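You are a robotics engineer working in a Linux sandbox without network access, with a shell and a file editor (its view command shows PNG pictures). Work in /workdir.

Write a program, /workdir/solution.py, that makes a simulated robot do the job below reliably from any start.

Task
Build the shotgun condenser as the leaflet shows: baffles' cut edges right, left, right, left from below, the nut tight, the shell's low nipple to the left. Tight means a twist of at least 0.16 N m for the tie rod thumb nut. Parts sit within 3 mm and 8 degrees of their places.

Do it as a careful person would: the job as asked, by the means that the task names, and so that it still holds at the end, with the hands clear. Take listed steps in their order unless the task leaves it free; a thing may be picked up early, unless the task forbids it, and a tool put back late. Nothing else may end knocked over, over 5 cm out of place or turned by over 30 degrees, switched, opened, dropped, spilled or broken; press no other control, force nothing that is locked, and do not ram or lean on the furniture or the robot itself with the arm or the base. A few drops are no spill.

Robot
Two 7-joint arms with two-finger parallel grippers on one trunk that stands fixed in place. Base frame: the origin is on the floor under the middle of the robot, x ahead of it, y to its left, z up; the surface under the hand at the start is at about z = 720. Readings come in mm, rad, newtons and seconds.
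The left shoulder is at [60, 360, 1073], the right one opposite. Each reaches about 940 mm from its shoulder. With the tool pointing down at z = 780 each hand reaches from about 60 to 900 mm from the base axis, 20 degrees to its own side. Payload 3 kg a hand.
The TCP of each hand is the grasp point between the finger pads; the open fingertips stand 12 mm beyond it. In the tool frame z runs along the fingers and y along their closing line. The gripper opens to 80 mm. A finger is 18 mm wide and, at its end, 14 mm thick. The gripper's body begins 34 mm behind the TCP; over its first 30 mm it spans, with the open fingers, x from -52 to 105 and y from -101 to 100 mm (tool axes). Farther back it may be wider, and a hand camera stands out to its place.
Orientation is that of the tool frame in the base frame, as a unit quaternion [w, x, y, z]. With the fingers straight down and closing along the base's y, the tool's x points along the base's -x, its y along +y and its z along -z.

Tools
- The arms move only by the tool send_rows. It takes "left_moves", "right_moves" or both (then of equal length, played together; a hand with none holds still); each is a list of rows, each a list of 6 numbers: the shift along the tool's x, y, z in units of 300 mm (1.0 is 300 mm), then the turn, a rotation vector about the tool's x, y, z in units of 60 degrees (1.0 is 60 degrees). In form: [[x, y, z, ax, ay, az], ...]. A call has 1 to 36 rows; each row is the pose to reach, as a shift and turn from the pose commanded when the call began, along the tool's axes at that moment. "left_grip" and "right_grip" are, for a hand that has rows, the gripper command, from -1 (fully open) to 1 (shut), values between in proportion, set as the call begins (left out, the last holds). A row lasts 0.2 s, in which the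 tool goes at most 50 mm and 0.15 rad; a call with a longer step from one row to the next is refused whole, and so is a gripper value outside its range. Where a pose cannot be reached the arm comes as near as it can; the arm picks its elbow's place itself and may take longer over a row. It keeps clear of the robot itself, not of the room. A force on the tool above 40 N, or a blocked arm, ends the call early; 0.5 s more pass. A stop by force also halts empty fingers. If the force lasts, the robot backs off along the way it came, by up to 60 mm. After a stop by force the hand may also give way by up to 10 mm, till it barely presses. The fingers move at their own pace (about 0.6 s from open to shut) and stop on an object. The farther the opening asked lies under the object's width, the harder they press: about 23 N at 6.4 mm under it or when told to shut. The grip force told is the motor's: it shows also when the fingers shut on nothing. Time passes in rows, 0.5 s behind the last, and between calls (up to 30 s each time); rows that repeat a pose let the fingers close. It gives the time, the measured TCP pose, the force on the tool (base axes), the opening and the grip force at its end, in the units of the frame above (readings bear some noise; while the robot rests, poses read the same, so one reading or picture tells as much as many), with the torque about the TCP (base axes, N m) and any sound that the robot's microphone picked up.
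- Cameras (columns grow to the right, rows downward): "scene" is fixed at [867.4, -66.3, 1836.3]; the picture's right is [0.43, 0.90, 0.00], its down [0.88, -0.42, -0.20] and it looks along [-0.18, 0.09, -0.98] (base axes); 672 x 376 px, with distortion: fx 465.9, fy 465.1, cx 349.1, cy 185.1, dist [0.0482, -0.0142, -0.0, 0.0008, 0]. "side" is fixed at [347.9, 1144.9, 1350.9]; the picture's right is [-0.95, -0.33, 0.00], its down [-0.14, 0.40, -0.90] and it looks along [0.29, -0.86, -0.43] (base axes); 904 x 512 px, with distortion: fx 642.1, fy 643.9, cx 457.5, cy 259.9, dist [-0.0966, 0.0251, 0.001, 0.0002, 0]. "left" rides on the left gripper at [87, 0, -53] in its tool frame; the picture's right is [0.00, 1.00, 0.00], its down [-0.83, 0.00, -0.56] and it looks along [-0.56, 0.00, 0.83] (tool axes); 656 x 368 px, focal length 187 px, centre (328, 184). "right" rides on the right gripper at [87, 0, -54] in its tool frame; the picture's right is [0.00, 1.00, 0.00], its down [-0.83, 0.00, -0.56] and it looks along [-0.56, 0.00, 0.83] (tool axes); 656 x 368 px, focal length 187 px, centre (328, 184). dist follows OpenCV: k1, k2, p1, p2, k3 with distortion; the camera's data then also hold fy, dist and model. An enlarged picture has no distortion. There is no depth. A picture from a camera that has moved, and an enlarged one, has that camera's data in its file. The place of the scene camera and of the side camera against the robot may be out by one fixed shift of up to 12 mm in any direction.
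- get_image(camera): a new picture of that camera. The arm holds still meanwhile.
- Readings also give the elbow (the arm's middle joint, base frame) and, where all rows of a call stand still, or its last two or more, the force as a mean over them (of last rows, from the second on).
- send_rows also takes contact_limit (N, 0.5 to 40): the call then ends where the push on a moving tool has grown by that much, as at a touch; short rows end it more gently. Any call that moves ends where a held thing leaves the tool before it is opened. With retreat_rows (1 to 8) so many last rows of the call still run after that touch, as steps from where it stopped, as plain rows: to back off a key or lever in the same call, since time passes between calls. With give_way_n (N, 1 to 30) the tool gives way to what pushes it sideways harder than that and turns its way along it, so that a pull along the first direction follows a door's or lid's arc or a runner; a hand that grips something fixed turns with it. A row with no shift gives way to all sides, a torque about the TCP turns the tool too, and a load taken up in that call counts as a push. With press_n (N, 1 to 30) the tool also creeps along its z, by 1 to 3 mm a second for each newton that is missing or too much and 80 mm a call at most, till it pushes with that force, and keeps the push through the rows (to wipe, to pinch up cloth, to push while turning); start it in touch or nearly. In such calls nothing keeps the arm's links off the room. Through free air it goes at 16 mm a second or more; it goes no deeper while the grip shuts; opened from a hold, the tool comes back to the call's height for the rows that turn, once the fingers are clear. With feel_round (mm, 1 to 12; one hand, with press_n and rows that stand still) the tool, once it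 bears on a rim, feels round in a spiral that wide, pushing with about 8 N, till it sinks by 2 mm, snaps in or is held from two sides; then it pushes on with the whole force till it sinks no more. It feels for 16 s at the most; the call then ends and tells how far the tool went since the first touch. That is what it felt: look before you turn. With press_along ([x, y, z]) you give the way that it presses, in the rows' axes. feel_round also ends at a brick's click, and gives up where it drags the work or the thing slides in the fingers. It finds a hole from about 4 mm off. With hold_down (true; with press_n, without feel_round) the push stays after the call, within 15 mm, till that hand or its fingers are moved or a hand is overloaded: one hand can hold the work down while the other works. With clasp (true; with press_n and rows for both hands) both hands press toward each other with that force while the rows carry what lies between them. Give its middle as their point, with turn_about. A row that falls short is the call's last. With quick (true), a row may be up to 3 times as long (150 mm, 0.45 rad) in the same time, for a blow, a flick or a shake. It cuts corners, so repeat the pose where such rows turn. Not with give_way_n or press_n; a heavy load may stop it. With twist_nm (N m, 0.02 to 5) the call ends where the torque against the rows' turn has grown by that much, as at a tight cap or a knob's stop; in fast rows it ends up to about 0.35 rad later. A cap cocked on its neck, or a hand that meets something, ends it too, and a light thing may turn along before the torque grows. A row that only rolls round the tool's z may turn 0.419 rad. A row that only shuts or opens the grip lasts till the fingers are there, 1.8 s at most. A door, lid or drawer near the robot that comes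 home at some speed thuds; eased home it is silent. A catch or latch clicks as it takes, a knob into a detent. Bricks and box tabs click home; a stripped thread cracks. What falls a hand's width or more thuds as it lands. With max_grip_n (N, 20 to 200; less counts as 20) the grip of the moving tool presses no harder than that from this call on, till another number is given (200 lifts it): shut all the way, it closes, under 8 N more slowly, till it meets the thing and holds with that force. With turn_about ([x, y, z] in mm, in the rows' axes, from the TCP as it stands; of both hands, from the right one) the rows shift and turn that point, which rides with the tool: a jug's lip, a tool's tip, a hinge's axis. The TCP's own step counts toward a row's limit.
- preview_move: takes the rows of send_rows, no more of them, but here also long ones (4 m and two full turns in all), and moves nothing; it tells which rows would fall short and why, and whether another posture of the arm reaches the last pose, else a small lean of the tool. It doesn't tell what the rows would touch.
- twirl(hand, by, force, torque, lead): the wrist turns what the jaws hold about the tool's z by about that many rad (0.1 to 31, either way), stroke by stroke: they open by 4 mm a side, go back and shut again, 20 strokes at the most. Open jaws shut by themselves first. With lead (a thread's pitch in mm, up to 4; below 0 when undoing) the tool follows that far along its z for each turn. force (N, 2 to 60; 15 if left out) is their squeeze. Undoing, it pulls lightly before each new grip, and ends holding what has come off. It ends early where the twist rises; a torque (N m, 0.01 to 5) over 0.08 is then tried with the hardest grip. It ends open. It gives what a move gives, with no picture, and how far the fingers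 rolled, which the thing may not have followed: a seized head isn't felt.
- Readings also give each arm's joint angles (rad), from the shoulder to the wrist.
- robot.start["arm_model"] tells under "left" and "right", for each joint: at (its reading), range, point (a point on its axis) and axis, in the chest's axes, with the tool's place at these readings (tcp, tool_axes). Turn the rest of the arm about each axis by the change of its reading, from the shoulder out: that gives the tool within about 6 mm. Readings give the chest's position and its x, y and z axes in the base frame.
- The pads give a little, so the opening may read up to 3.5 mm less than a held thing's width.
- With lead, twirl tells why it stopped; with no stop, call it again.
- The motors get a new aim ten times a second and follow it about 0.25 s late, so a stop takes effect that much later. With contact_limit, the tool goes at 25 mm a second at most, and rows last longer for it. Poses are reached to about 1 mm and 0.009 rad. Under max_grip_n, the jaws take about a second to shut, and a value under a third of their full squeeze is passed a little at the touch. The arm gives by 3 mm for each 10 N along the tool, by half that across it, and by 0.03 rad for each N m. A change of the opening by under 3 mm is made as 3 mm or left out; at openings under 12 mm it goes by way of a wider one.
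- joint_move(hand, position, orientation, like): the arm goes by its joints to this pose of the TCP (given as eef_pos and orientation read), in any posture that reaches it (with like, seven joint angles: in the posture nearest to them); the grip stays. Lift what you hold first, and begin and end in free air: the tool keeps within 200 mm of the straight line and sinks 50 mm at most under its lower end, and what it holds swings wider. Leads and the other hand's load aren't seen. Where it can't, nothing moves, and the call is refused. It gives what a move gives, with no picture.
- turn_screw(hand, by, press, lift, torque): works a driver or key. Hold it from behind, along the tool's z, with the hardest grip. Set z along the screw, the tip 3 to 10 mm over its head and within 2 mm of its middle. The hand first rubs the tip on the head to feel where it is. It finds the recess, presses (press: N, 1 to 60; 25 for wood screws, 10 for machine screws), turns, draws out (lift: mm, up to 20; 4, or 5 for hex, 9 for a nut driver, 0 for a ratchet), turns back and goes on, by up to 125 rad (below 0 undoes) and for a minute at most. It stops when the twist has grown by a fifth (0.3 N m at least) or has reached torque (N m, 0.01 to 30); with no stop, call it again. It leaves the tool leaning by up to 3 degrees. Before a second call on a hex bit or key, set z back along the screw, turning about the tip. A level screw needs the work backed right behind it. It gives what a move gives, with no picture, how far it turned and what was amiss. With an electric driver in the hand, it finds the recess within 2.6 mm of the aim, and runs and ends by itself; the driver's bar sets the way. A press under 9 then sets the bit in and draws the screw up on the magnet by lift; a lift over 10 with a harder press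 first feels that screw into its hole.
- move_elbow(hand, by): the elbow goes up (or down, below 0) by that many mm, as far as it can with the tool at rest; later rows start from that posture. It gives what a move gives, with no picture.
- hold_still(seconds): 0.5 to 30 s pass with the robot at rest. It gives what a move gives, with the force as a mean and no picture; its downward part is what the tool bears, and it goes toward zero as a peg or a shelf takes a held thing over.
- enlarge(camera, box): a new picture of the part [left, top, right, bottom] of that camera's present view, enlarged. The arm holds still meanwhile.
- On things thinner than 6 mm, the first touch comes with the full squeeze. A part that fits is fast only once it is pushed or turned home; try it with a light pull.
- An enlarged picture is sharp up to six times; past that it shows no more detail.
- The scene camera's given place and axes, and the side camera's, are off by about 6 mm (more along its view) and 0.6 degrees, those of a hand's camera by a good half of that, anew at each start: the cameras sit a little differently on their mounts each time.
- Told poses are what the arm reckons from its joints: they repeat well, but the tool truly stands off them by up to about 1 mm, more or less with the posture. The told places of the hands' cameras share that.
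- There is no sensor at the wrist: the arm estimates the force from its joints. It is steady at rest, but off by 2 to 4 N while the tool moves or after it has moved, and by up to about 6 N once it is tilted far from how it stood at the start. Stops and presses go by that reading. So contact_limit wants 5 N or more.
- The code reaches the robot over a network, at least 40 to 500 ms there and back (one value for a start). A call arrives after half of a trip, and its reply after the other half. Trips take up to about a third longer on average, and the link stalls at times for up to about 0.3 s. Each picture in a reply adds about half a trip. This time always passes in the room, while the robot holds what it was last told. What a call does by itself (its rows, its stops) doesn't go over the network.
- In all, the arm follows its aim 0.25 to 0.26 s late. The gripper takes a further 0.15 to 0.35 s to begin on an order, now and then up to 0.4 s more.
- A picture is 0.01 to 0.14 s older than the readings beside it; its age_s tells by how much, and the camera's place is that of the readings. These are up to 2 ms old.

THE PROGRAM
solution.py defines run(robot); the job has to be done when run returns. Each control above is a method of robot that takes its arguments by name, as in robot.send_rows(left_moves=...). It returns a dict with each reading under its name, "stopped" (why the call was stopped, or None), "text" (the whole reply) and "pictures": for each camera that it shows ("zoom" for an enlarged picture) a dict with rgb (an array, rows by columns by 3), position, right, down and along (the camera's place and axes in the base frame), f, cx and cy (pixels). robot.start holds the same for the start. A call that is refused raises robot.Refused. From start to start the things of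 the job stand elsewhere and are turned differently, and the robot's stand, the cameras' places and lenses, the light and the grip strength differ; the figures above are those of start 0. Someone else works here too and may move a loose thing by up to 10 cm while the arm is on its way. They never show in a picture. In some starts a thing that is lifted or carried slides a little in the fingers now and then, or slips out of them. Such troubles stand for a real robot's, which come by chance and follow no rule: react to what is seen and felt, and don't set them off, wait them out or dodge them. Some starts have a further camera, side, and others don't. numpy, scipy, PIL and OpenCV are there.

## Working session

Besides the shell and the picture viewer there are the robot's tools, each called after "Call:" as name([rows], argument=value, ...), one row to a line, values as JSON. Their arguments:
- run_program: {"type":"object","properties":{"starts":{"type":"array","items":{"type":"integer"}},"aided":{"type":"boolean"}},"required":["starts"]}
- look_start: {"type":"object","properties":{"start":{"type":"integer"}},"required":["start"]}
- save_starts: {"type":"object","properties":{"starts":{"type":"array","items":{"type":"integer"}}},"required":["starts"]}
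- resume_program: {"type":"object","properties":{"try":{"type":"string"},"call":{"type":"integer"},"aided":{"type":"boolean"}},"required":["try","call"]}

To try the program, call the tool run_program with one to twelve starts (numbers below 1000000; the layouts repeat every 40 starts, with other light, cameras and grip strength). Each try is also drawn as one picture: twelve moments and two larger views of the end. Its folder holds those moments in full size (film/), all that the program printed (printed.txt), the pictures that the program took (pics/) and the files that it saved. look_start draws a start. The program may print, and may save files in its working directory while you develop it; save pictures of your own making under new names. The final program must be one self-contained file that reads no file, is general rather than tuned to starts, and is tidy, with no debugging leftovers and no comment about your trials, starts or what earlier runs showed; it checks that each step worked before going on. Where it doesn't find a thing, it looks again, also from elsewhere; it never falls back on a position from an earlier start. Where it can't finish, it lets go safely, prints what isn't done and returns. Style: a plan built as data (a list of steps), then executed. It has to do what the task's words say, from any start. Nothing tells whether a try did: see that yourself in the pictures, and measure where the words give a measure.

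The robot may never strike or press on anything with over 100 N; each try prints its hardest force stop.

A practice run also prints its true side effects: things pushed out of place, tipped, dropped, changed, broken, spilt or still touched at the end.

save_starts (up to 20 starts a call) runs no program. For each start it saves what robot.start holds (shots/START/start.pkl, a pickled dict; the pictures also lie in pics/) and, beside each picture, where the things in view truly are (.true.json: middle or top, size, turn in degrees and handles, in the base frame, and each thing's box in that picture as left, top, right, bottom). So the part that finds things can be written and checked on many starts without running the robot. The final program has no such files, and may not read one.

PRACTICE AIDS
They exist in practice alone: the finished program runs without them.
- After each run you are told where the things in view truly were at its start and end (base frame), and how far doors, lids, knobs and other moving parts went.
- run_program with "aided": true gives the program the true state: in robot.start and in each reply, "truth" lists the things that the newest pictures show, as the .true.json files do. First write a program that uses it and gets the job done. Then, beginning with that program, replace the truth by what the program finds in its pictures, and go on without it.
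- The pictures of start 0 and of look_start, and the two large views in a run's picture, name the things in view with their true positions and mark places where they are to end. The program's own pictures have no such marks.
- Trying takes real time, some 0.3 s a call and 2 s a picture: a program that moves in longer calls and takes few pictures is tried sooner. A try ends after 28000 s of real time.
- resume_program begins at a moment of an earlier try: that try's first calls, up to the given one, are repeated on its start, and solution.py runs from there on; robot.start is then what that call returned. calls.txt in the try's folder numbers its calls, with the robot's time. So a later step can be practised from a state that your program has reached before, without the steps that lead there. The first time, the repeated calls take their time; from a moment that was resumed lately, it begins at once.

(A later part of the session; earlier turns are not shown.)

```bash
cd /workdir && ls src && wc -l src/* && cat src/60_bench.py
```

```text
10_geometry.py
20_kit.py
30_vision.py
35_finding.py
40_hand.py
50_holds.py
60_bench.py
70_work.py
80_plan.py
base0.py
dev_log.py
exp_survey.py
resume.py
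   254 src/10_geometry.py
   250 src/20_kit.py
   203 src/30_vision.py
   179 src/35_finding.py
   196 src/40_hand.py
   289 src/50_holds.py
   275 src/60_bench.py
   330 src/70_work.py
   171 src/80_plan.py
    59 src/base0.py
    82 src/dev_log.py
    28 src/exp_survey.py
    17 src/resume.py
  2333 total
# ---------------------------------------------------------------- the bench: looking and moving about

OTHER_SIDE = {"left": "right", "right": "left"}
PARKING = {"left": (380, 450, 1050), "right": (380, -450, 1050)}
FIRST_LOOKOUTS = [(560, -150, 1060), (480, 50, 1060), (660, -300, 1060)]
AREAS = {"left": ((-25, 215), (175, 300)), "right": ((45, -275), (255, 215))}
OUTSKIRTS = [((-60, 0), (180, 150)), ((240, 0), (130, 150)), ((0, 520), (240, 130)), ((45, -560), (280, 130))]
VANTAGES = [(0, 0, 300), (30, 240, 260), (-40, -240, 260)]
CARRYING_GAP, CARRYING_STEP, LANE_X, LANE_END = 22.0, 30.0, (-40, 40), 100.0


def corners(middle, half, heights=(TABLE_Z, 30)):
    return np.array(list(itertools.product(*zip(np.subtract(middle, half), np.add(middle, half)), heights)), float)


def around(points, margin):
    return np.concatenate([points + margin * way for way in (X, Y, Z, -X, -Y, -Z)])


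class Bench:
    """What is known of the parts, and the hand that is at work."""

    def __init__(self, robot):
        self.robot = robot
        self.hands = {side: Hand(robot, side) for side in SHOULDERS}
        self.hand = None
        self.loose, self.built = [], []
        self.carry = None           # the part in the fingers
        self.released = None        # a part let go over its seat, and not yet seen there
        self.lost_at = {}           # for each kind, where a part of it went missing
        self.snags = Shape()        # unseen things that the fingers have met
        self.bumps = Shape()        # unseen things that a carried part has met
        self.ghosts = []            # parts that were seen, but then were not there
        self.patience = 0           # the tries left for the present step

    @property
    def top(self):
        return max([ROD_TIP_Z] + [part.cloud[:, 2].max() for part in self.built])

    def others(self, without=None):
        return [part for part in self.loose + self.built if part is not without]

    @property
    def held(self):
        return Part(self.carry.part.kind, self.hand.pose @ inverse(self.carry.hold))

    def room(self, without=None):
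        return with_parts(GROUND.joined(easel_shape(self.loose)), self.others(without))

    @property
    def taken_room(self):
        """The room, with the places that have proved not to be free for putting a part down."""
        return self.room().joined(self.bumps)

    def known(self, kind):
        return [part for part in self.loose if part.kind is kind]

    def look(self, points, without=None, tiles=1):
        return self.hand.look(points, with_parts(GROUND, self.others(without)).solids, tiles)

    def overhead(self, tool):
        load = (self.carry.part.kind, self.carry.hold) if self.carry else ()
        return overhead(tool, self.top, *load)

    def ascent(self, end):
        """Poses that take the hand straight up to the end, gently at first."""
        start = self.hand.pose
        return [raised(start, h) for h in (2, 5, 10, 18, 30) if start[2, 3] + h < end[2, 3]] + [end]

    def is_close(self, pose):
        return np.linalg.norm((pose - self.hand.pose)[:2, 3]) < 25 and apart(self.hand.pose, pose)[1] < 10

    def travel(self, pose, opening=None):
        """Goes up, over everything, and straight down to the pose."""
        hand = self.hand
        if self.is_close(pose):
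            return hand.move(pose, opening=opening)
        start, arrival = self.overhead(hand.pose), self.overhead(pose)
        way = [hand.within_reach(self.overhead(step)) for step in hand.path([start, arrival], 40, 7)[:-1]]
        return hand.move(*self.ascent(start), *way, arrival, pose, opening=opening)

    def lane(self, tool):
        """The bends of a way to a pose that runs along the middle of the mat, beside the loose parts, not over them."""
        hand, (x0, y0, _) = self.hand, self.held.middle
        start, end = hand.coordinates(hand.pose), hand.coordinates(tool)
        run = end[1] - start[1]
        if abs(run) < LANE_END:
            return []
        x, y, _ = np.concatenate([part.cloud for part in self.loose] + [np.zeros((0, 3))]).T
        passed, nearest = x[(y - y0) * (y - y0 - run) < 0], np.clip(x0, *LANE_X)

        def merit(lane):
            return min(np.abs(passed - lane).min(initial=99) - self.held.kind.width / 2, 0) - abs(lane - nearest) / 20

        aside, along = max([nearest, *range(-50, 51, 10)], key=merit) - x0, run - np.copysign(LANE_END, run)
        shares = np.array([abs(aside), abs(aside) + abs(along)]) / (abs(aside) + abs(run))
        return [shift(*start[:3] + (aside, ahead, 0)) @ tool_turn(*(start + share * (end - start))[3:])
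                for ahead, share in zip((0, along), shares)]

    def convey(self, tool):
        """Carries the held part to above a pose, low where there is room."""
        hand, room, held = self.hand, self.room(), self.held
        load = hand_shape(round(hand.gap)).joined(held.kind.shape, inverse(self.carry.hold))
        askew = np.hypot(*(held.middle - hand.pose[:3, 3])[:2]) > 15
        dangle = np.linalg.norm(held.cloud - hand.pose[:3, 3], axis=1).max() if askew else 0.0
        dangling = Shape.circle(held.kind.width / 2, -dangle, 8)[0]

        def lowest(pose):
            pose = self.overhead(resting(load, pose))
            while True:
                spare = min(room.clearance(load, pose), room.solids.distance(dangling + pose[:3, 3])) - CARRYING_GAP
                if spare < 3:
                    return pose
                pose = raised(pose, -spare)

        way = hand.path([hand.pose, *self.lane(tool), tool], CARRYING_STEP, 7)
        way = [hand.within_reach(step) for step in way[:-1]]
        way = [lowest(step) for step in (hand.pose, *way, tool)]
        heights = maximum_filter1d([step[2, 3] for step in way], 3, mode="nearest")
        heights = np.minimum(np.maximum.accumulate(heights), np.maximum.accumulate(heights[::-1])[::-1])
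        first, *way, last = [raised(step, height - step[2, 3]) for step, height in zip(way, heights)]
        note("convey", [int(h) for h in heights])  #dev
        hand.move(*self.ascent(first), *map(hand.within_reach, way), lowest(last), step=CARRYING_STEP + 2)

    def park(self):
        self.travel(inverse(self.hand.station) @ shift(*PARKING[self.hand.side]) @ DOWN, FULL_OPENING)

    def use(self, side):
        """Makes this the hand at work, with the other one out of the way."""
        if self.hand is not self.hands[side]:
            self.hand = self.hands[OTHER_SIDE[side]]
            self.park()
            self.hand = self.hands[side]
        if not self.hand.calibrated:
            self.calibrate()

    def find_base(self):
        """Finds the base roughly, and sets the station's frame there."""
        hand = self.hand
        for lookout in FIRST_LOOKOUTS:
            self.travel(inverse(hand.station) @ shift(*lookout) @ DOWN, FULL_OPENING)
            middle = hand.pose[:2, 3] + (120, 90)
            view = hand.look(corners(middle, (260, 260)), Solids([]))
            poses = [shift(*middle + step) for step in itertools.product((-120, 0, 120), repeat=2)]
            score, pose = search([view], BASE, poses, grid(2.5, 60, 60), 2.5, most_points=120)[0]
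            note("base", score, show(hand.station @ pose))  #dev
            if score > 0.5:
                return hand.set_station(hand.station @ pose)
        raise Mishap("the base is not to be seen")

    def calibrate(self):
        """Looks at the base from several sides, to learn where it is and how the camera sits."""
        hand, other = self.hand, self.hands[OTHER_SIDE[self.hand.side]]
        if not other.calibrated:
            self.find_base()
        heading, views = hand.heading(np.zeros(3)), []
        for yaw, pitch, back in ((65, 0, 60), (0, -30, 130), (-65, 0, 60), (0, 25, 50)):
            position = apply(turn(Z, heading), (-back - abs(yaw) / 5, -yaw / 2.5, 200))
            self.travel(self.hand.within_reach(shift(*position) @ tool_turn(heading + yaw, pitch)), FULL_OPENING)
            views.append(hand.look(corners((0, 0), (65, 95)), with_parts(Shape(), self.built).solids))
        pose, mount = calibrate(views, np.eye(4))
        note("calibrated", hand.side, show(hand.station @ pose), show(mount), quality(views, BASE, pose))  #dev
        if quality(views, BASE, pose) < 0.5:
            raise Mishap("the pictures of the base do not agree")
        hand.set_station(hand.station @ pose)
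        hand.mount, hand.calibrated = mount, True
        if not other.calibrated:
            other.set_station(hand.station)

    def confirm(self, part):
        """Looks closely at a part that is thought to lie somewhere; if it is there, gives the evidence."""
        view = self.look(around(part.cloud, 12), without=part)
        score, seen = identified(view, part)
        note("confirm", part.kind.name, score, show(part.pose), "->", show(seen.pose))  #dev
        if score < part.kind.sure - 0.12 * (seen.is_on_rim or (seen.lies and part in self.loose)):
            return None
        part.pose = seen.pose
        return score

    def examine(self, part):
        """Goes close to a part to confirm it, from a second side if need be; a disc is looked in the face."""
        normal = part.pose[:3, 2] * part.is_on_rim
        aside = 130 * normal * np.copysign(1, normal @ (self.hand.shoulder - part.middle))
        for side, swing in ((1, 40), (-1, -40)):
            attitude = tool_turn(self.hand.heading(part.middle) + swing * (not part.is_on_rim))
            above = self.overhead(shift(*part.middle + side * aside) @ attitude)
            self.travel(self.hand.within_reach(above), FULL_OPENING)
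            if self.confirm(part):
                return True
        return False

    def forget(self, part):
        """Notes that a part is not where it was thought to be."""
        self.loose.remove(part)
        self.ghosts.append(part)
        self.lost_at[part.kind] = part.middle

    def is_new(self, part, score=1.0):
        """Whether a sighting is neither of a known thing nor one that has misled too often."""
        misled = sum(ghost.kind is part.kind and np.linalg.norm(ghost.middle - part.middle) < 5
                     and abs(ghost.tilt - part.tilt) < 30 for ghost in self.ghosts)
        return (misled < (2 if score < 0.8 else 4)
                and all(np.linalg.norm(other.middle - part.middle) > 6 for other in self.others())
                and with_parts(BASE, self.others()).solids.distance(part.middle[None]) > 0.5)

    def sightings(self, kind, middle, half):
        """Parts of a kind that seem to lie in an area, the upright ones first, as (evidence, part)."""
        cells, size = pieces(middle, half, np.multiply(kind.tolerance, (55, 95)))
        views = [self.look(corners(cell, size + 5 + kind.height / 3)) for cell in cells]
        for tilts in (list(kind.attitudes)[:1], list(kind.attitudes)[1:]):
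            found = []
            for view, cell in zip(views, cells):
                view.blockers += with_parts(Shape(), self.known(kind)).solids
                found += [match for match in leads(view, kind, cell, size, tilts) if match[0] > 0.38]
            found.sort(key=lambda match: -match[0])
            note("leads", kind.name, tilts, [(round(a, 2), p.middle.round().astype(int).tolist()) for a, p in found[:8]])  #dev
            for _, part in found[:8]:
                if self.is_new(part) and (score := self.confirm(part)) and self.is_new(part, score):
                    yield score, part

    def overlook(self, middle, half, vantage):
        """Takes a hand to a vantage over an area."""
        if self.hand is None or abs(middle[1]) > 150:
            self.use("left" if middle[1] > 0 else "right")
        lookout = shift(middle[0] - half[0] + 150, middle[1]) @ shift(*vantage) @ DOWN
        self.travel(self.hand.within_reach(lookout), FULL_OPENING)

    def scan(self, kind, wanted, area, vantage, beyond_doubt=1.0):
        """Looks over an area, from a vantage, till the wanted number of parts of a kind is known."""
        middle, half = np.array(area, float)
        self.overlook(middle, half, vantage)
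        for home in kind.homes:
            part = Part(kind, home)
            if (abs(part.middle[:2] - middle) < half).all() and self.is_new(part):
                self.loose += [part] if (score := self.confirm(part)) and self.is_new(part, score) else []
        doubtful, sightings = [], self.sightings(kind, middle, half)
        while len(self.known(kind)) < wanted and (sighting := next(sightings, None)):
            if sighting[0] > beyond_doubt:
                self.loose.append(sighting[1])
            else:
                doubtful.append(sighting)
        for _, part in sorted(doubtful, key=lambda sighting: -sighting[0])[:4]:
            if len(self.known(kind)) < wanted and self.is_new(part):
                (self.loose if self.examine(part) and self.is_new(part) else self.ghosts).append(part)

    def review(self, area):
        """Looks again at the parts in an area, and for those of them that a falling part has struck."""
        middle, half = np.array(area, float)
        self.overlook(middle, half, VANTAGES[0])
        near = [part for part in self.loose if (abs(part.middle[:2] - middle) < half).all()]
        moved = [part for part in near if not self.confirm(part)]
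        counts = {part.kind: len(self.known(part.kind)) for part in moved}
        self.loose = [part for part in self.loose if part not in moved]
        note("REVIEW moved", [part.kind.name for part in moved])  #dev
        for kind in sorted(counts, key=lambda kind: -kind.width):
            self.scan(kind, counts[kind], area, VANTAGES[0])

    def find(self, kind, wanted, side):
        """Looks for parts of a kind where one went missing and on their side; longer if none is known."""
        places, lost = [(AREAS[side], vantage) for vantage in VANTAGES], self.lost_at.pop(kind, None)
        if lost is not None:
            near = [((lost[:2], (150, 150)), vantage) for vantage in VANTAGES]
            places = near[:2] + places[:1] + near[2:] + places[1:]
        for k, (area, vantage) in enumerate(places):
            if len(self.known(kind)) >= (wanted if k < 3 else 1):
                return
            if k == 1:
                self.review(area)
            self.scan(kind, wanted, area, vantage)

    def comb(self, kind, side):
        """Looks for a part of a kind everywhere else."""
        for vantage, area in itertools.product(VANTAGES, OUTSKIRTS + [AREAS[OTHER_SIDE[side]]]):
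            if not self.known(kind):
                self.scan(kind, 1, area, vantage)
```

```bash
cd /workdir && cat src/80_plan.py
```

```text
# ---------------------------------------------------------------- the plan

PATIENCE, VAIN_SEARCH = 20, 10
CONE_OVERLAP = 15.8
THREAD_PITCH, THREAD_RUN, TWIRL_RADIANS = 0.8, 5.5, 7.5
TIGHT_TORQUE, NUT_TORQUE, MOST_NUT_TORQUE = 0.18, 0.25, 0.6


@dataclass(eq=False)
class Step:
    name: str
    action: str
    side: str
    kind: Kind = None
    seat: Seat = None


def build_plan():
    """The leaflet's steps, in its order."""
    plan = [Step("look over the right side", "survey", "right"), Step("look over the left side", "survey", "left")]
    for k, hole in enumerate(HOLES, 1):
        seat = Seat(shift(*hole, SEAT_Z), PLUG_Z, (SEAT_Z, SEAT_Z + 3, SEAT_Z + 6), steepest=90)
        plan.append(Step(f"tube {k}", "fit", "left", TUBE, seat))
    height = PLUG_Z
    for k, cut in enumerate(("right", "left", "right", "left", None), 1):
        releases = (ROD_TIP_Z - 11, ROD_TIP_Z - 8, ROD_TIP_Z - 6)
        seat = Seat(shift(z=height), ROD_TIP_Z, releases, yaws=(0, 90, 180, 270))
        plan.append(Step(f"spacer {k}", "fit", "left", SPACER, seat))
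        height += SPACER_HEIGHT
        if cut:
            pose = shift(z=height) @ turn(Z, 0 if cut == "left" else 180)
            seat = Seat(pose, ROD_TIP_Z, (TUBE_TOP_Z - 14, TUBE_TOP_Z - 9), over_tubes=True)
            plan.append(Step(f"baffle {k}, cut edge {cut}", "fit", "left", BAFFLE, seat))
            height += BAFFLE_THICKNESS
    plan.append(Step("tube sheet", "fit", "right", SHEET, Seat(shift(z=height), ROD_TIP_Z, (height,), over_tubes=True)))
    height += SHEET_THICKNESS
    start = height + THREAD_RUN
    plan.append(Step("thumb nut on the rod", "fit", "right", NUT, Seat(shift(z=start - 0.3), ROD_TIP_Z, (start,))))
    plan.append(Step("thumb nut tight", "tighten", "right", seat=Seat(shift(z=height), ROD_TIP_Z, (start,))))
    seat = Seat(shift(z=SEAT_Z), ROD_TIP_Z - 9, (SEAT_Z,), steepest=28)
    plan.append(Step("shell, low nipple left", "fit", "right", SHELL, seat))
    height = SEAT_Z + SHELL_LENGTH - CONE_OVERLAP
    plan.append(Step("cone", "fit", "right", CONE, Seat(shift(z=height), ROD_TIP_Z, (height,), steepest=28)))
    return plan


class Job(Work):
    """Carries out a plan. Each action tells whether its step is done."""

    def __init__(self, robot, plan):
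        super().__init__(robot)
        self.to_do, self.troubled = list(plan), False

    def needed(self, kind):
        return sum(step.kind is kind for step in self.to_do)

    def survey(self, step):
        self.use(step.side)
        kinds = {later.kind for later in self.to_do if later.kind and later.side == step.side}
        for vantage in VANTAGES:
            for kind in sorted(kinds, key=lambda kind: (-len(kind.homes), -kind.height)):
                if len(self.known(kind)) < self.needed(kind):
                    self.scan(kind, self.needed(kind), AREAS[step.side], vantage, beyond_doubt=0.75)
        return True

    def fetch(self, step):
        """Finds and takes a part for the step, or else one that may hide it."""
        kind = step.kind
        if kind in self.lost_at or not self.known(kind):
            self.find(kind, self.needed(kind), step.side)
        propped = max((part for part in self.loose if part.is_propped), key=lambda part: part.middle[2], default=None)
        if propped and not self.known(kind):
            self.lost_at[kind] = propped.middle
            note("PROPPED")  #dev
            return self.take([propped], None, step.side)
        self.comb(kind, step.side)
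        if not self.known(kind):
            self.ghosts, self.patience = [], self.patience - VAIN_SEARCH
            raise Mishap(f"no {kind.name} is to be seen")
        return self.take(self.known(kind), step.seat, step.side)

    def fit(self, step):
        if not self.carry and not self.released:
            self.fetch(step)
            inject(self, step)  #dev
        if self.carry and self.carry.drop:
            self.lower()
            self.let_go()
        elif self.carry:
            self.set_aside()
        return self.released is not None and self.check_seat(step.seat)

    def over_nut(self, side):
        """Takes a hand over the nut, as upright as its reach allows; gives the tool's turn."""
        for lean, hand in itertools.product(range(7), (self.hands[side], self.hands[OTHER_SIDE[side]])):
            attitude = tool_turn(hand.heading(np.zeros(3)), lean)
            above = self.overhead(shift(z=ROD_TIP_Z) @ attitude)
            if hand.reaches(above):
                self.use(hand.side)
                self.travel(above, NUT.width + 12)
                return attitude
        raise Mishap("the nut is out of reach")

    def wrench(self, tool):
        """Turns the nut on with the hardest grip; tells whether it has held against the twist that counts as tight."""
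        hand = self.hand
        hand.grip(0)
        held = hand.roll(12, TIGHT_TORQUE)
        hand.roll(75, MOST_NUT_TORQUE)
        hand.grip(NUT.width + 12)
        hand.move(tool)
        return held

    def tighten(self, step):
        """Runs the nut down its thread, tries its twist and sees that it bears on the tube sheet."""
        nut = self.built[-1]
        attitude, hand = self.over_nut(step.side), self.hand
        nut.pose = step.seat.pose
        view = self.look(np.concatenate([around(nut.cloud, 12), COLLAR]), nut, tiles=3)
        tool = self.base_pose(view, nut) @ raised(nut.pose, NUT.grips[0]) @ attitude @ shift(z=-7.5)
        if hand.move(raised(tool, 22), raised(tool, 4), tool, feel=TOUCH):
            raise Mishap("the fingers met something on their way down")
        for turns in np.arange(1, 15) * TWIRL_RADIANS / (2 * np.pi):
            stopped = hand.twirl(TWIRL_RADIANS, NUT_TORQUE, THREAD_PITCH)
            hand.move(tool, opening=NUT.width + 12)
            if (stopped or turns * THREAD_PITCH > THREAD_RUN + 1) and self.wrench(tool):
                break
        else:
            raise Mishap("the nut does not get tight")
        self.rise()
        score, pose = self.inspect(nut, max(step.seat.releases))
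        if score < 0.35 or (pose - nut.pose)[2, 3] > 1.2:
            raise Mishap("the nut does not bear on the tube sheet")
        return True

    def withdraw(self, step):
        """Puts down whatever is still held and takes the hand away."""
        if self.carry:
            self.set_aside()
        self.park()
        return True

    def perform(self, step):
        """Tries a step till it is done, or too often."""
        self.patience = PATIENCE
        while self.patience > 0:
            self.patience -= 1
            try:
                if self.troubled:
                    self.recover()
                    self.troubled = False
                if getattr(self, step.action)(step):
                    return True
            except (Mishap, self.robot.Refused) as mishap:
                print(f"{step.name}: {mishap}")
                note("MISHAP", mishap)  #dev
                self.troubled = True
        return False


def run(robot):
    robot = Spy(robot)  #dev
    job = Job(robot, build_plan())
    prepare(job)  #dev
    while job.to_do:
        note("STEP", job.to_do[0].name); TAG[0] = job.to_do[0].name; save_state(job)  #dev
        if not job.perform(job.to_do[0]):
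            break
        job.to_do.pop(0)
    job.perform(Step("hands clear", "withdraw", job.hand.side))
    print("Not done: " + ", ".join(step.name for step in job.to_do) if job.to_do else "Done.")
```

```bash
cd /workdir && cat src/40_hand.py
```

```text
# ---------------------------------------------------------------- the hands

SHOULDERS = {"left": (60, 360, 1073), "right": (60, -360, 1073)}
EASIEST_YAW = {"left": -45, "right": 45}
UPPER_ARM, FOREARM, WRIST_BACK, WRIST_OFFSET = 326.0, 393.0, 207.0, 88.0
WRIST_YAW_RANGE, LEAST_WRIST_BEND = 150.0, -13.0
TABLE_HEIGHT, UNWINDING_HEIGHT, FULL_OPENING, CALIBRATION_RANGE = 720.0, 1120.0, 80.0, 280.0


class Mishap(Exception):
    """Something did not go as planned; the step is to be tried again."""


class Hand:
    """An arm with its gripper and camera. Its poses are given in the station's frame."""

    def __init__(self, robot, side):
        self.robot, self.side = robot, side
        self.mount, self.calibrated, self.centred = np.eye(4), False, False
        self.unreached, self.shortfalls = [], 0
        self.set_station(shift(z=TABLE_HEIGHT - TABLE_Z))
        self.read(robot.start)
        self.aim = self.measured
        self.first_pose, self.first_joints = self.measured, robot.start[f"{side}_joint angles"]
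        self.lens = robot.start["pictures"][side]
        self.camera_in_tool = inverse(self.measured) @ told_pose(self.lens)

    def read(self, reply):
        w, *xyz = reply[f"{self.side}_orientation"]
        self.measured = shift(*reply[f"{self.side}_eef_pos"])
        self.measured[:3, :3] = Rotation.from_quat([*xyz, w]).as_matrix()
        self.gap = reply[f"{self.side}_finger_gap"]
        self.reply = reply

    def follow(self, reply, aim=None):
        """Takes in a reply; the aim is kept only where the arm has got there."""
        self.read(reply)
        arrived = aim is not None and not reply["stopped"] and np.less(apart(aim, self.measured), (1.8, 1.0)).all()
        self.aim = aim if arrived else self.measured

    @property
    def pose(self):
        return inverse(self.station) @ self.aim

    @property
    def fingers(self):
        return finger_shape(round(self.gap)).solids.at(self.pose)

    def eye_at(self, pose):
        return (pose @ self.camera_in_tool)[:3, 3]

    def centre_on(self, point):
        """Swings the camera's mount about a far point, till a point between the jaws is seen in their middle."""
        local = apply(inverse(self.pose), point)
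        lever = CALIBRATION_RANGE - apply(inverse(self.camera_in_tool), local)[2]
        self.mount = self.mount @ about(CALIBRATION_RANGE * Z, turn(Y, np.degrees(local[1] / lever)))
        self.centred = True
        note("CENTRE", local, show(self.mount))  #dev

    def set_station(self, station):
        self.station, self.shoulder = station, apply(inverse(station), SHOULDERS[self.side])

    def heading(self, position):
        return bearing(position - self.shoulder)

    def yaw_strain(self, pose):
        return wrap(tool_angles(pose)[0] - self.heading(pose[:3, 3]) - EASIEST_YAW[self.side])

    def coordinates(self, pose):
        """Position, yaw, pitch and roll, with the yaw counted within the wrist's range."""
        angles = tool_angles(pose)
        angles[0] = wrap(angles[0], self.heading(pose[:3, 3]) + EASIEST_YAW[self.side])
        return np.r_[pose[:3, 3], angles]

    def wrist(self, pose):
        """The way from the shoulder to the wrist at this pose."""
        flange = apply(pose, -WRIST_BACK * Z) - self.shoulder
        return flange - WRIST_OFFSET * unit(flange - (flange @ pose[:3, 2]) * pose[:3, 2])

    def reach_left(self, pose):
        """How much farther the arm could stretch at this pose."""
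        return UPPER_ARM + FOREARM - np.linalg.norm(self.wrist(pose))

    def wrist_bend(self, pose):
        """How far the tool is bent down from the line of the forearm."""
        wrist = self.wrist(pose)
        span = np.linalg.norm(wrist)
        cosine = (span ** 2 + FOREARM ** 2 - UPPER_ARM ** 2) / (2 * span * FOREARM)
        return angle_between(wrist, pose[:3, 2]) - np.degrees(np.arccos(min(cosine, 1.0)))

    def reaches(self, pose):
        return (self.reach_left(pose) > 3 and abs(self.yaw_strain(pose)) < WRIST_YAW_RANGE
                and self.wrist_bend(pose) > LEAST_WRIST_BEND
                and not any(np.less(apart(pose, other), (150, 20)).all() for other in self.unreached))

    def within_reach(self, pose):
        """The pose, drawn toward the shoulder as far as it has to be."""
        inward = unit((self.shoulder - pose[:3, 3]) * (1, 1, 0))
        while self.reach_left(pose) < 8:
            pose = shift(*3 * inward) @ pose
        return pose

    def path(self, poses, step, step_angle=7.3):
        """Poses in small steps from the first of the given ones through the others."""
        corners, steps = [self.coordinates(pose) for pose in poses], []
        for a, b in zip(corners, corners[1:]):
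            count = max(np.linalg.norm(b[:3] - a[:3]) / step, np.linalg.norm(b[3:] - a[3:]) / step_angle)
            steps += list(np.linspace(a, b, int(count + 0.9999) + 1)[1:])
        return [shift(*c[:3]) @ tool_turn(*c[3:]) for c in steps or corners[-1:]]

    def rows(self, poses):
        changes = [inverse(self.pose) @ pose for pose in poses]
        return [np.r_[change[:3, 3] / 300, rotation_of(change) / 60].tolist() for change in changes]

    def send(self, rows, opening=None, **options):
        if opening is not None:
            options[f"{self.side}_grip"] = 1 - 2 * min(opening, FULL_OPENING) / FULL_OPENING
        return self.robot.send_rows(**{f"{self.side}_moves": rows}, **options)

    def move(self, *poses, step=45.0, opening=None, feel=None, within=(5, 3)):
        """Goes through the poses. With feel, a touch of that many N ends the move and is reported."""
        options = {} if feel is None else {"contact_limit": feel}
        while poses:
            steps = self.path([self.pose, *poses], step)
            rows = list(itertools.takewhile(lambda row: np.linalg.norm(row[3:]) < 2.6, self.rows(steps[:36])))
            goal, poses = steps[len(rows) - 1], steps[len(rows):]
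            self.follow(self.send(rows, opening, **options), self.station @ goal)
            stopped = self.reply["stopped"]
            if stopped and (feel is None or "left the tool" in stopped):
                raise Mishap(stopped)
            if stopped:
                return True
            if np.greater(apart(self.pose, goal), (3, 2)).any(): note("SHORT", show(goal), show(self.pose), len(poses), self.reply[self.side + "_joint angles"])  #dev
            if np.greater(apart(self.pose, goal), (40, 20) if poses else within).any():
                self.unreached.append(goal)
                self.shortfalls += 1
                raise Mishap("the arm fell short")
        return False

    def pause(self):
        """Reads anew how the arm stands; tells whether the fingers squeeze."""
        self.follow(self.robot.hold_still(seconds=0.5), self.aim)
        return self.reply[f"{self.side}_finger_force"] > 3

    def unwind(self):
        """Brings the arm back by its joints to the posture in which it began."""
        x, y, z, w = Rotation.from_matrix(self.first_pose[:3, :3]).as_quat()
        position = [*self.first_pose[:2, 3], UNWINDING_HEIGHT]
        self.follow(self.robot.joint_move(hand=self.side, position=position, orientation=[w, x, y, z],
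                                          like=list(self.first_joints)))
        self.shortfalls = 0
        note("unwind", show(self.pose), told(self.reply), self.reply[self.side + "_joint angles"])  #dev

    def grip(self, opening):
        """Opens or shuts the fingers; where a force cuts that short, the hand gives way and they go on."""
        for _ in range(3):
            self.follow(self.send([[0.0] * 6], opening), self.aim)
            if not self.reply["stopped"]:
                return

    def feel_in(self):
        """Feels round for the way down, with a part that bears on a rim."""
        down = -self.pose[2, :3]
        self.follow(self.send([[0.0] * 6] * 3, press_n=10, feel_round=3, press_along=down.tolist()))
        note("FEEL", [l for l in self.reply["text"].splitlines() if not l.startswith(("left", "right", "chest", "clock"))])  #dev

    def twirl(self, radians, torque, pitch):
        """Turns a nut down its thread, stroke by stroke; tells whether the twist has risen."""
        self.follow(self.robot.twirl(hand=self.side, by=radians, force=15, torque=torque, lead=pitch))
        note("twirl", show(self.pose), self.gap, told(self.reply))  #dev
        return bool(self.reply["stopped"])

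    def roll(self, degrees, torque):
        """Turns the tool slowly about its own axis; tells whether that much twist has stopped it."""
        before = self.pose  #dev
        poses = [self.pose @ turn(Z, angle) for angle in range(3, degrees + 1, 3)]
        self.follow(self.send(self.rows(poses), twist_nm=torque))
        note("roll", torque, rotation_of(inverse(before) @ self.pose)[2], self.gap, self.reply[self.side + "_finger_force"], self.reply[self.side + "_moment"], self.reply["stopped"])  #dev
        return "torque" in (self.reply["stopped"] or "")

    def look(self, points, blockers, tiles=1):
        """A picture that just shows the points, pieced together from so many enlargements at the most."""
        size = np.array(self.lens["rgb"].shape[1::-1], float)
        local = apply(inverse(self.pose @ self.camera_in_tool @ self.mount), points)
        pixels = (self.lens["cx"], self.lens["cy"]) + self.lens["f"] * local[:, :2] / np.maximum(local[:, 2:], 20)
        low, high = np.clip([pixels.min(0) - 2, pixels.max(0) + 2], 0, size)
        tile = size * np.clip(max((high - low) / size / (1, tiles)), 1 / 6, 0.99)
        count = int(np.clip(np.ceil((high - low)[1] / tile[1] - 0.01), 1, size[1] // tile[1]))
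        whole = tile * (1, count)
        corner = np.clip((low + high - whole) / 2, 0, size - whole)
        boxes = [np.r_[corner + tile * (0, k), corner + tile * (1, k + 1)].tolist() for k in range(count)]
        pictures = [self.robot.enlarge(camera=self.side, box=box)["pictures"]["zoom"] for box in boxes]
        self.tiles = pictures  #dev
        picture = dict(pictures[-1], cy=pictures[0]["cy"], rgb=pieced([p["rgb"] for p in pictures]))
        self.aim = told_pose(picture) @ inverse(self.camera_in_tool)
        return View(picture, self.station, self.mount, blockers + self.fingers)
```

```bash
cd /workdir && cat src/70_work.py
```

```text
# ---------------------------------------------------------------- taking parts and putting them on

LOOK_HEIGHT, HOVER, OVERTRAVEL, TOUCH, PUSH = 45.0, 7.0, 2.5, 8.0, 12.0
PAD_GIVE, SEAT_TOLERANCE = 3.6, (2.2, 5.0)
COLLAR = Shape.circle(42, 20, 12)[0]
FREE_PLACES = [(-125, y) for y in (-120, 120, 0, -230, 230)] + [(30, -140), (45, 135)]
UPRIGHT_STANDS, LYING_STANDS = ([Stand(shift(*place), lying) for place in FREE_PLACES] for lying in (False, True))


def destinations(seat):
    """Where a part may be put, the best first."""
    return ([[seat]] if seat else []) + [UPRIGHT_STANDS, LYING_STANDS]


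class Work(Bench):
    """The handling of single parts."""

    def choose(self, parts, seat, side):
        """The handiest of the parts and the way to carry it: to its seat, or else to where it can be taken better."""
        for targets in destinations(seat) + [[]]:
            least, best = np.inf, None
            for hand, extra in ((self.hands[side], 0), (self.hands[OTHER_SIDE[side]], 45)):
                chooser = Chooser(hand, parts[0], targets, self.taken_room, self.top)
                for part in parts:
                    if part.is_on_rim or (targets is LYING_STANDS and part.tilt < 45):
                        continue
                    others = with_parts(Shape(), [other for other in self.loose if other is not part])
                    bonus = 15 * (others.solids.distance(part.cloud) < 25)
                    way = chooser.carry if targets else chooser.grab
                    cost, carry = way(part, self.room(part).joined(self.snags), least - extra + bonus)
                    if carry:
                        least, best = cost + extra - bonus, (part, replace(carry, seat=seat))
            if best:
                note_choice(least, *best)  #dev
                return best
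        return parts[0], None

    def dislodge(self, part):
        """Looks again at a part that offers no hold; if it lies as it was thought to, pushes it over or aside."""
        self.use("left" if part.middle[1] > 0 else "right")
        before, snags, self.snags = part.middle, self.snags, Shape()
        if not self.examine(part):
            self.forget(part)
            raise Mishap(f"the {part.kind.name} is no longer where it was")
        if snags.solids.members or np.linalg.norm(part.middle - before) > 4:
            return
        choosers = [Chooser(hand, part, [], Shape(), self.top) for hand in self.hands.values()]
        push = min((chooser.shove(part, self.room(part)) for chooser in choosers), key=lambda option: option[0])[1]
        if push is None:
            self.forget(part)
            raise Mishap(f"no hold on the {part.kind.name} is to be had")
        hand, first, way = push
        self.use(hand.side)
        note("SHOVE", show(part.pose), tool_angles(first), first[:3, 3], way)  #dev
        self.travel(raised(first, LOOK_HEIGHT), 0)
        if hand.move(raised(first, 8), first, feel=TOUCH):
            raise Mishap("the fingers met something on their way down")
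        self.loose.remove(part)
        hand.move(shift(*way + SHOVE_GAP * unit(way)) @ first, feel=PUSH)
        self.lost_at[part.kind] = part.middle + (hand.pose - first)[:3, 3]
        hand.move(shift(*-5 * unit(way)) @ hand.pose)
        self.rise()

    def take(self, parts, seat, side):
        """Picks up one of the parts after a last look at it, or first what lies on them."""
        free = [part for part in parts if not any(part.bears(other) for other in self.loose)]
        if not free:
            note("UNCOVER")  #dev
            return self.take([next(other for other in self.loose if parts[0].bears(other))], None, side)
        on_rod = [part for part in free if np.hypot(*part.middle[:2]) < 20]
        part, carry = self.choose(on_rod or free, seat, side)
        for looks in range(4):
            if carry is None:
                return self.dislodge(part)
            self.use(carry.hand.side)
            self.travel(raised(carry.pick, LOOK_HEIGHT), carry.opening)
            before = part.pose
            if not on_rod and not self.confirm(part):
                self.forget(part)
                raise Mishap(f"the {part.kind.name} is no longer where it was")
            if np.less(apart(before, part.pose), (2 + looks, 3 + 2 * looks)).all():
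                carry.part.pose = part.pose @ inverse(before) @ carry.part.pose
                return self.close_on(part, carry)
            part, carry = self.choose([part], seat, side)
            if carry and carry.hand is self.hand and self.is_close(raised(carry.pick, LOOK_HEIGHT)):
                return self.close_on(part, carry)
        raise Mishap(f"the pictures of the {part.kind.name} do not agree")

    def close_on(self, part, carry):
        """Goes down around the part and shuts the fingers; for a thin part, the tips feel for the ground."""
        hand, pick = self.hand, carry.pick
        thin = part.kind is BAFFLE and GROUND.solids.distance(apply(pick, finger_shape(round(carry.opening)).cloud)) < 2
        heights = (LOOK_HEIGHT - 5, 4, 3, 2, 1, 0, -1, -2, -3, -4) if thin else (LOOK_HEIGHT - 5, 4, 0)
        touched = hand.move(*[raised(pick, h) for h in heights], opening=carry.opening, feel=TOUCH)
        if thin and touched: note("floor", (hand.pose - pick)[2, 3], hand.reply[hand.side + "_force"])  #dev
        if touched and (hand.pose - pick)[2, 3] > (1.8 if thin else 3):
            self.snags = self.snags.joined(snag_shape(carry.opening), hand.pose)
            raise Mishap("the fingers met something on their way down")
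        hand.grip(0)
        note("gap", hand.gap, hand.reply[hand.side + "_finger_force"])  #dev
        if hand.gap < max(1.5, min(part.kind.width, part.kind.height) - PAD_GIVE):
            hand.grip(carry.opening)
            self.forget(part)
            raise Mishap(f"the fingers have missed the {part.kind.name}")
        if not -PAD_GIVE < hand.gap - part.kind.width < 1.5:
            carry.drop = None
        self.loose.remove(part)
        self.carry, self.snags = carry, Shape()

    def centre_camera(self):
        """Corrects the camera's mount by the held part, which the jaws keep in their middle."""
        hand, held = self.hand, self.held
        view = self.look(around(held.cloud, 10), tiles=3)
        guesses = [Part(held.kind, shift(*aside * hand.pose[:3, 1]) @ held.pose) for aside in (0, 2, -2)]
        score, seen = max((in_fingers(view, guess, hand.pose) for guess in guesses), key=lambda fit: fit[0])
        note("centring", score)  #dev
        if score > 0.55:
            hand.centre_on(apply(seen.pose, held.kind.grips[0] * Z))
            self.carry.hold = inverse(view.told @ hand.mount @ inverse(view.camera) @ seen.pose) @ hand.pose

    def observe(self):
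        """Sees the held part, and over a seat the base with it; corrects the hold and gives the base's pose."""
        carry, target = self.carry, self.carry.drop.target
        for margin in (5, 40):
            points = around(self.held.cloud, margin)
            view = self.look(np.concatenate([points, COLLAR]) if target.final else points, tiles=3)
            score, seen = in_fingers(view, self.held, self.hand.pose)
            LOG[-1]["extra"].update(held=(seen.kind.name, seen.pose), prior=self.held.pose)  #dev
            if score > 0.42:
                break
        else:
            self.hand.centred = False
            raise Mishap("the part is not to be seen in the fingers")
        carry.hold = inverse(seen.pose) @ self.hand.pose
        if not target.final:
            return np.eye(4)
        base = self.base_pose(view, seen)
        if target.over_tubes and seen.pose[2, 3] > TUBE_TOP_Z + 5:
            view.blockers = seen.kind.shape.solids.at(seen.pose) + self.hand.fingers
            score, angle = bundle_twist(view, base)
            note("twist", score, angle)  #dev
            if score > 0.35:
                carry.twist = angle if abs(angle) > 2.5 else 0.0
        return base

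    def base_pose(self, view, part):
        """Where the base stands against the hand in this posture."""
        blockers = view.blockers
        view.blockers = with_parts(Shape(), self.loose + self.built + [part]).solids + self.hand.fingers
        pose = refine([view], BASE, np.eye(4), (0.7, 0.7, 0.5, 0.07, 0.07, 0.15), shift(z=PLUG_Z), 2.0)
        note("base", quality([view], BASE, pose), (apply(pose, 140 * Z) - 140 * Z), rotation_of(pose))  #dev
        LOG[-1]["extra"]["assembly"] = pose  #dev
        view.blockers = blockers
        return pose

    def replan(self):
        """Chooses anew how to let go, if the part has moved in the fingers or the arm has fallen short."""
        carry, drop = self.carry, self.carry.drop
        allowed = 3 * drop.target.play, 4 + drop.target.play
        if np.less(apart(drop.hold, carry.hold), allowed).all() and self.hand.reaches(drop.tool):
            return False
        for targets in destinations(carry.seat):
            carry.drop = Chooser(self.hand, self.held, targets, self.taken_room, self.top).drop(carry.hold)[1]
            if carry.drop:
                note("replan", tool_angles(carry.drop.tool), show(carry.drop.pose), carry.drop.target.final)  #dev
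                return True
        raise Mishap("the part cannot be put down well as it is held")

    def align(self):
        """Brings the held part squarely over its place; gives the tool's pose for letting go."""
        carry = self.carry
        self.replan()
        self.convey(carry.drop.pose @ carry.hold)
        if not self.hand.centred:
            self.centre_camera()
        for _ in range(10):
            base = self.observe()
            if self.replan():
                self.convey(carry.drop.tool)
                continue
            drop, held, play = carry.drop, self.held, carry.drop.target.play
            goal = base @ turn(Z, carry.twist * drop.target.over_tubes) @ drop.pose
            hover = raised(goal, drop.run + HOVER)
            offset = (held.pose - hover)[:3, 3]
            note("miss", offset, rotation_of(held.pose @ inverse(hover)))  #dev
            if np.hypot(*offset[:2]) < 1.5 * play and -3 < offset[2] < 10 and apart(held.pose, hover)[1] < 1.5 * play:
                return goal @ carry.hold
            tool, feel = hover @ carry.hold, None if drop.target.final else PUSH
            if self.hand.move(raised(tool, max(offset[2], 6)), tool, step=30, feel=feel):
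                self.bumps, carry.drop = self.bumps.joined(held.kind.shape, raised(self.held.pose, -8)), None
                raise Mishap("the place is not free")
        raise Mishap("the part does not keep still over its place")

    def still_held(self):
        """Whether a picture bears out that the part has not moved in the fingers."""
        held = self.held
        view, shape = self.look(around(held.cloud, 5), tiles=2), held.kind.body
        score = quality([view], shape, refine([view], shape, held.pose, FIRM_HOLD, self.hand.pose))
        note("still held", score)  #dev
        return score > 0.33

    def lower(self):
        """Lowers the held part onto its place, and sees that it has got there."""
        hand, carry, release = self.hand, self.carry, self.align()
        drop, target = carry.drop, carry.drop.target
        depth = OVERTRAVEL * drop.on_touch
        heights = [*np.arange(drop.run + HOVER - 2, -depth, -2.0), -depth]
        hand.move(*[raised(release, h) for h in heights], step=5, feel=PUSH)
        note("lowered", hand.pose[2, 3] - release[2, 3], hand.reply[hand.side + "_force"])  #dev
        caught = (hand.pose - release)[2, 3] > 2.5
        if caught and target.final:
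            hand.feel_in()
        if carry.twist and target.over_tubes and (hand.pose - release)[2, 3] < 2.5:
            hand.move(*[turn(Z, -carry.twist * share) @ hand.pose for share in (0.25, 0.5, 0.75, 1)])
        if not caught and (target.over_tubes or self.still_held()):
            return
        pose = inverse(self.observe()) @ self.held.pose
        offset, lean = (pose - drop.pose)[:3, 3], angle_between(pose[:3, 2], drop.pose[:3, 2])
        note("before release", offset, rotation_of(pose @ inverse(drop.pose)))  #dev
        if np.hypot(*offset[:2]) > 2.5 * target.play or offset[2] > 3 * target.play or lean > 7:
            raise Mishap("the part has not gone on")

    def let_go(self):
        """Opens the fingers and rises."""
        hand, drop, kind = self.hand, self.carry.drop, self.carry.part.kind
        hand.grip(kind.width + RELEASE_GAP)
        self.carry = None
        if drop.target.final:
            self.released = Part(kind, drop.rest)
        else:
            self.loose.append(Part(kind, drop.rest))
        self.rise()

    def rise(self):
        self.hand.move(*[raised(self.hand.pose, h) for h in (3, 8, 16, 25)], within=(15, 6))

    def seen_on_rod(self, part, highest):
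        """Where between its seat and the given height the part is seen, as (quality, pose)."""
        shape, way = part.kind.shape, highest - part.pose[2, 3]
        points = np.concatenate([around(part.cloud, 5), around(part.cloud + way * Z, 5), COLLAR])
        view = self.look(points, part, tiles=3)
        base = self.base_pose(view, part)
        poses = [base @ raised(part.pose, h) for h in np.arange(-3, way + 3)]
        best = search([view], shape, poses, np.zeros((1, 3)), 0.6, most_points=999)[0][1]
        best, spread = spun(view, Part(part.kind, best), 20).pose, (0.4, 0.4, 1.5, 1.5, 1.5, 3)
        fits = [refine([view], shape, pose, spread, reach=1.5) for pose in (base @ part.pose, best)]
        scores = [quality([view], shape, fit) * min(1.0, len(view.samples(shape, fit, 0.25)[0]) / 22) for fit in fits]
        note("seat", *[f"{s:.2f}{show(inverse(base @ part.pose) @ f)}" for s, f in zip(scores, fits)])  #dev
        k = int(scores[1] > scores[0] + 0.15)
        LOG[-1]["extra"].update(held=(part.kind.name, fits[k]), prior=base @ part.pose)  #dev
        return scores[k], inverse(base) @ fits[k]

    def inspect(self, part, highest):
        """The best sight of a part that should be on its seat, from more sides if need be, as (quality, pose)."""
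        above = self.overhead(shift(z=ROD_TIP_Z) @ tool_turn(90 * round(tool_angles(self.hand.pose)[0] / 90), 8))
        others = [self.hand.within_reach(turn(Z, swing) @ above) for swing in (90, -90, 180, 0)]
        others.sort(key=lambda pose: abs(apply(inverse(pose), ROD_TIP_Z * Z)[1]) // 10)
        sights = [self.seen_on_rod(part, highest)]
        for pose in [pose for pose in others if self.hand.reaches(pose)][:2]:
            if sights[-1][0] > 0.45 and np.less(apart(sights[-1][1], part.pose), SEAT_TOLERANCE).all():
                return sights[-1]
            self.travel(pose)
            sights.append(self.seen_on_rod(part, highest))
        return max(sights, key=lambda sight: sight[0])

    def check_seat(self, seat):
        """Tells whether the part that was let go, or has slipped, has come to its seat; if not, it is loose again."""
        part = self.released
        score, pose = self.inspect(part, max(seat.releases))
        self.released = None
        if score < (0.5 if part.kind in self.lost_at else 0.35):
            self.lost_at[part.kind] = part.middle
            raise Mishap(f"the {part.kind.name} is not on its seat")
        height = (pose - part.pose)[2, 3]
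        if height < -SEAT_TOLERANCE[0] and score > 0.6:
            self.patience = 0
            raise Mishap(f"something is missing under the {part.kind.name}")
        amiss = np.greater([height, apart(pose, part.pose)[1]], SEAT_TOLERANCE).any()
        if amiss and score > 0.45 and pose[2, 3] + part.kind.grips[0] > ROD_TIP_Z - 36:
            self.loose.append(Part(part.kind, pose))
            raise Mishap(f"the {part.kind.name} does not sit right")
        if amiss: note("SEAT DOUBT")  #dev
        self.built.append(part)
        return True

    def set_aside(self):
        """Puts the held part down by feel on a free place of the mat, however it hangs in the fingers."""
        hand, room, held = self.hand, self.taken_room, self.held
        outline = hand_shape(round(hand.gap + 12)).joined(held.kind.shape, inverse(self.carry.hold))

        def down_at(place, swing):
            tool = shift(*place) @ turn(Z, swing) @ shift(*-held.middle) @ hand.pose
            return resting(outline, tool)

        def merit(tool):
            reached = hand.reaches(tool) and hand.reaches(self.overhead(tool))
            return 100 * reached + min(room.clearance(outline, raised(tool, 12)), 11) - turning(hand, tool) / 10

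        tool = max([down_at(place, swing) for place in FREE_PLACES for swing in range(0, 360, 45)], key=merit)
        self.travel(raised(tool, 60))
        hand.move(raised(tool, 12), *[raised(tool, h) for h in range(10, -20, -2)], feel=TOUCH)
        part = self.held
        hand.grip(hand.gap + 12)
        self.carry = None
        self.loose.append(part)
        self.rise()
        if not self.examine(part):
            self.forget(part)

    def recover(self):
        """Takes the hand up out of trouble, and notes a part that has got away."""
        hand, carry = self.hand, self.carry
        if hand.pause() and not carry:
            hand.grip(hand.gap + 12)
        if carry:
            hand.grip(0)
            carry.mishaps += 1
            if hand.gap < 1.5:
                if carry.drop and carry.drop.target.final and np.hypot(*self.held.middle[:2]) < 25:
                    self.released = Part(carry.part.kind, carry.drop.rest)
                self.lost_at[carry.part.kind] = self.held.middle
                self.carry = None
            elif carry.mishaps > 2 or abs(hand.gap - carry.part.kind.width) > 4:
                carry.drop = None
        tangled = hand.shortfalls > 1
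        try:
            hand.move(*self.ascent(raised(self.overhead(hand.pose), 60 * tangled)))
        finally:
            if tangled:
                hand.unwind()
```

```bash
cd /workdir && ls runs 2>/dev/null | tail -3; ls; cat cl.py; ls -d */024* 2>/dev/null; ls -d 024* try* 2>/dev/null
```

```text
024_start77
024_start78
024_start79
bak
build.py
cam5.npy
cases.pkl
cl.py
dev.py
dims.py
e1.py
e2.py
e3.py
e4.py
ed.py
ev0.pkl
ev0_old.pkl
ev1.pkl
ev1_old.pkl
fin.py
g1.py
g2.py
g3.py
g4.py
geo.py
lint.py
montage.py
nn.sh
o1.txt
o2.txt
out0.pkl
out1.pkl
ov.py
p1.py
p2.py
p23.py
p24.py
p25.py
p26.py
p3.py
pics
resume.txt
rod.pkl
runs
shots
show.py
solution.py
src
start0
t1.py
t10.py
t11.py
t12.py
t13.py
t14.py
t15.py
t16.py
t17.py
t18.py
t19.py
t2.py
t20.py
t21.py
t22.py
t23.py
t24.py
t25.py
t26.py
t27.py
t28.py
t29.py
t3.py
t30.py
t31.py
t32.py
t33.py
t34.py
t35.py
t36.py
t37.py
t38.py
t39.py
t4.py
t40.py
t41.py
t42.py
t43.py
t44.py
t45.py
t46.py
t47.py
t48.py
t49.py
t5.py
t50.py
t6.py
t7.py
t8.py
t9.py
tr.py
v
x5.npy
import sys
calls=[l.split() for l in open('runs/'+sys.argv[1].replace('/','_start')+'/calls.txt')]
s=''
for c in calls:
    s+= {'enlarge':'e','send_rows':' S%s '%c[0],'hold_still':' HOLD%s(%s)\n'%(c[0],c[1]),'twirl':' T%s '%c[0]}.get(c[3],c[3])
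print(s)
runs/024_start68
runs/024_start69
runs/024_start70
runs/024_start71
runs/024_start72
runs/024_start73
runs/024_start74
runs/024_start75
runs/024_start76
runs/024_start77
runs/024_start78
runs/024_start79
```

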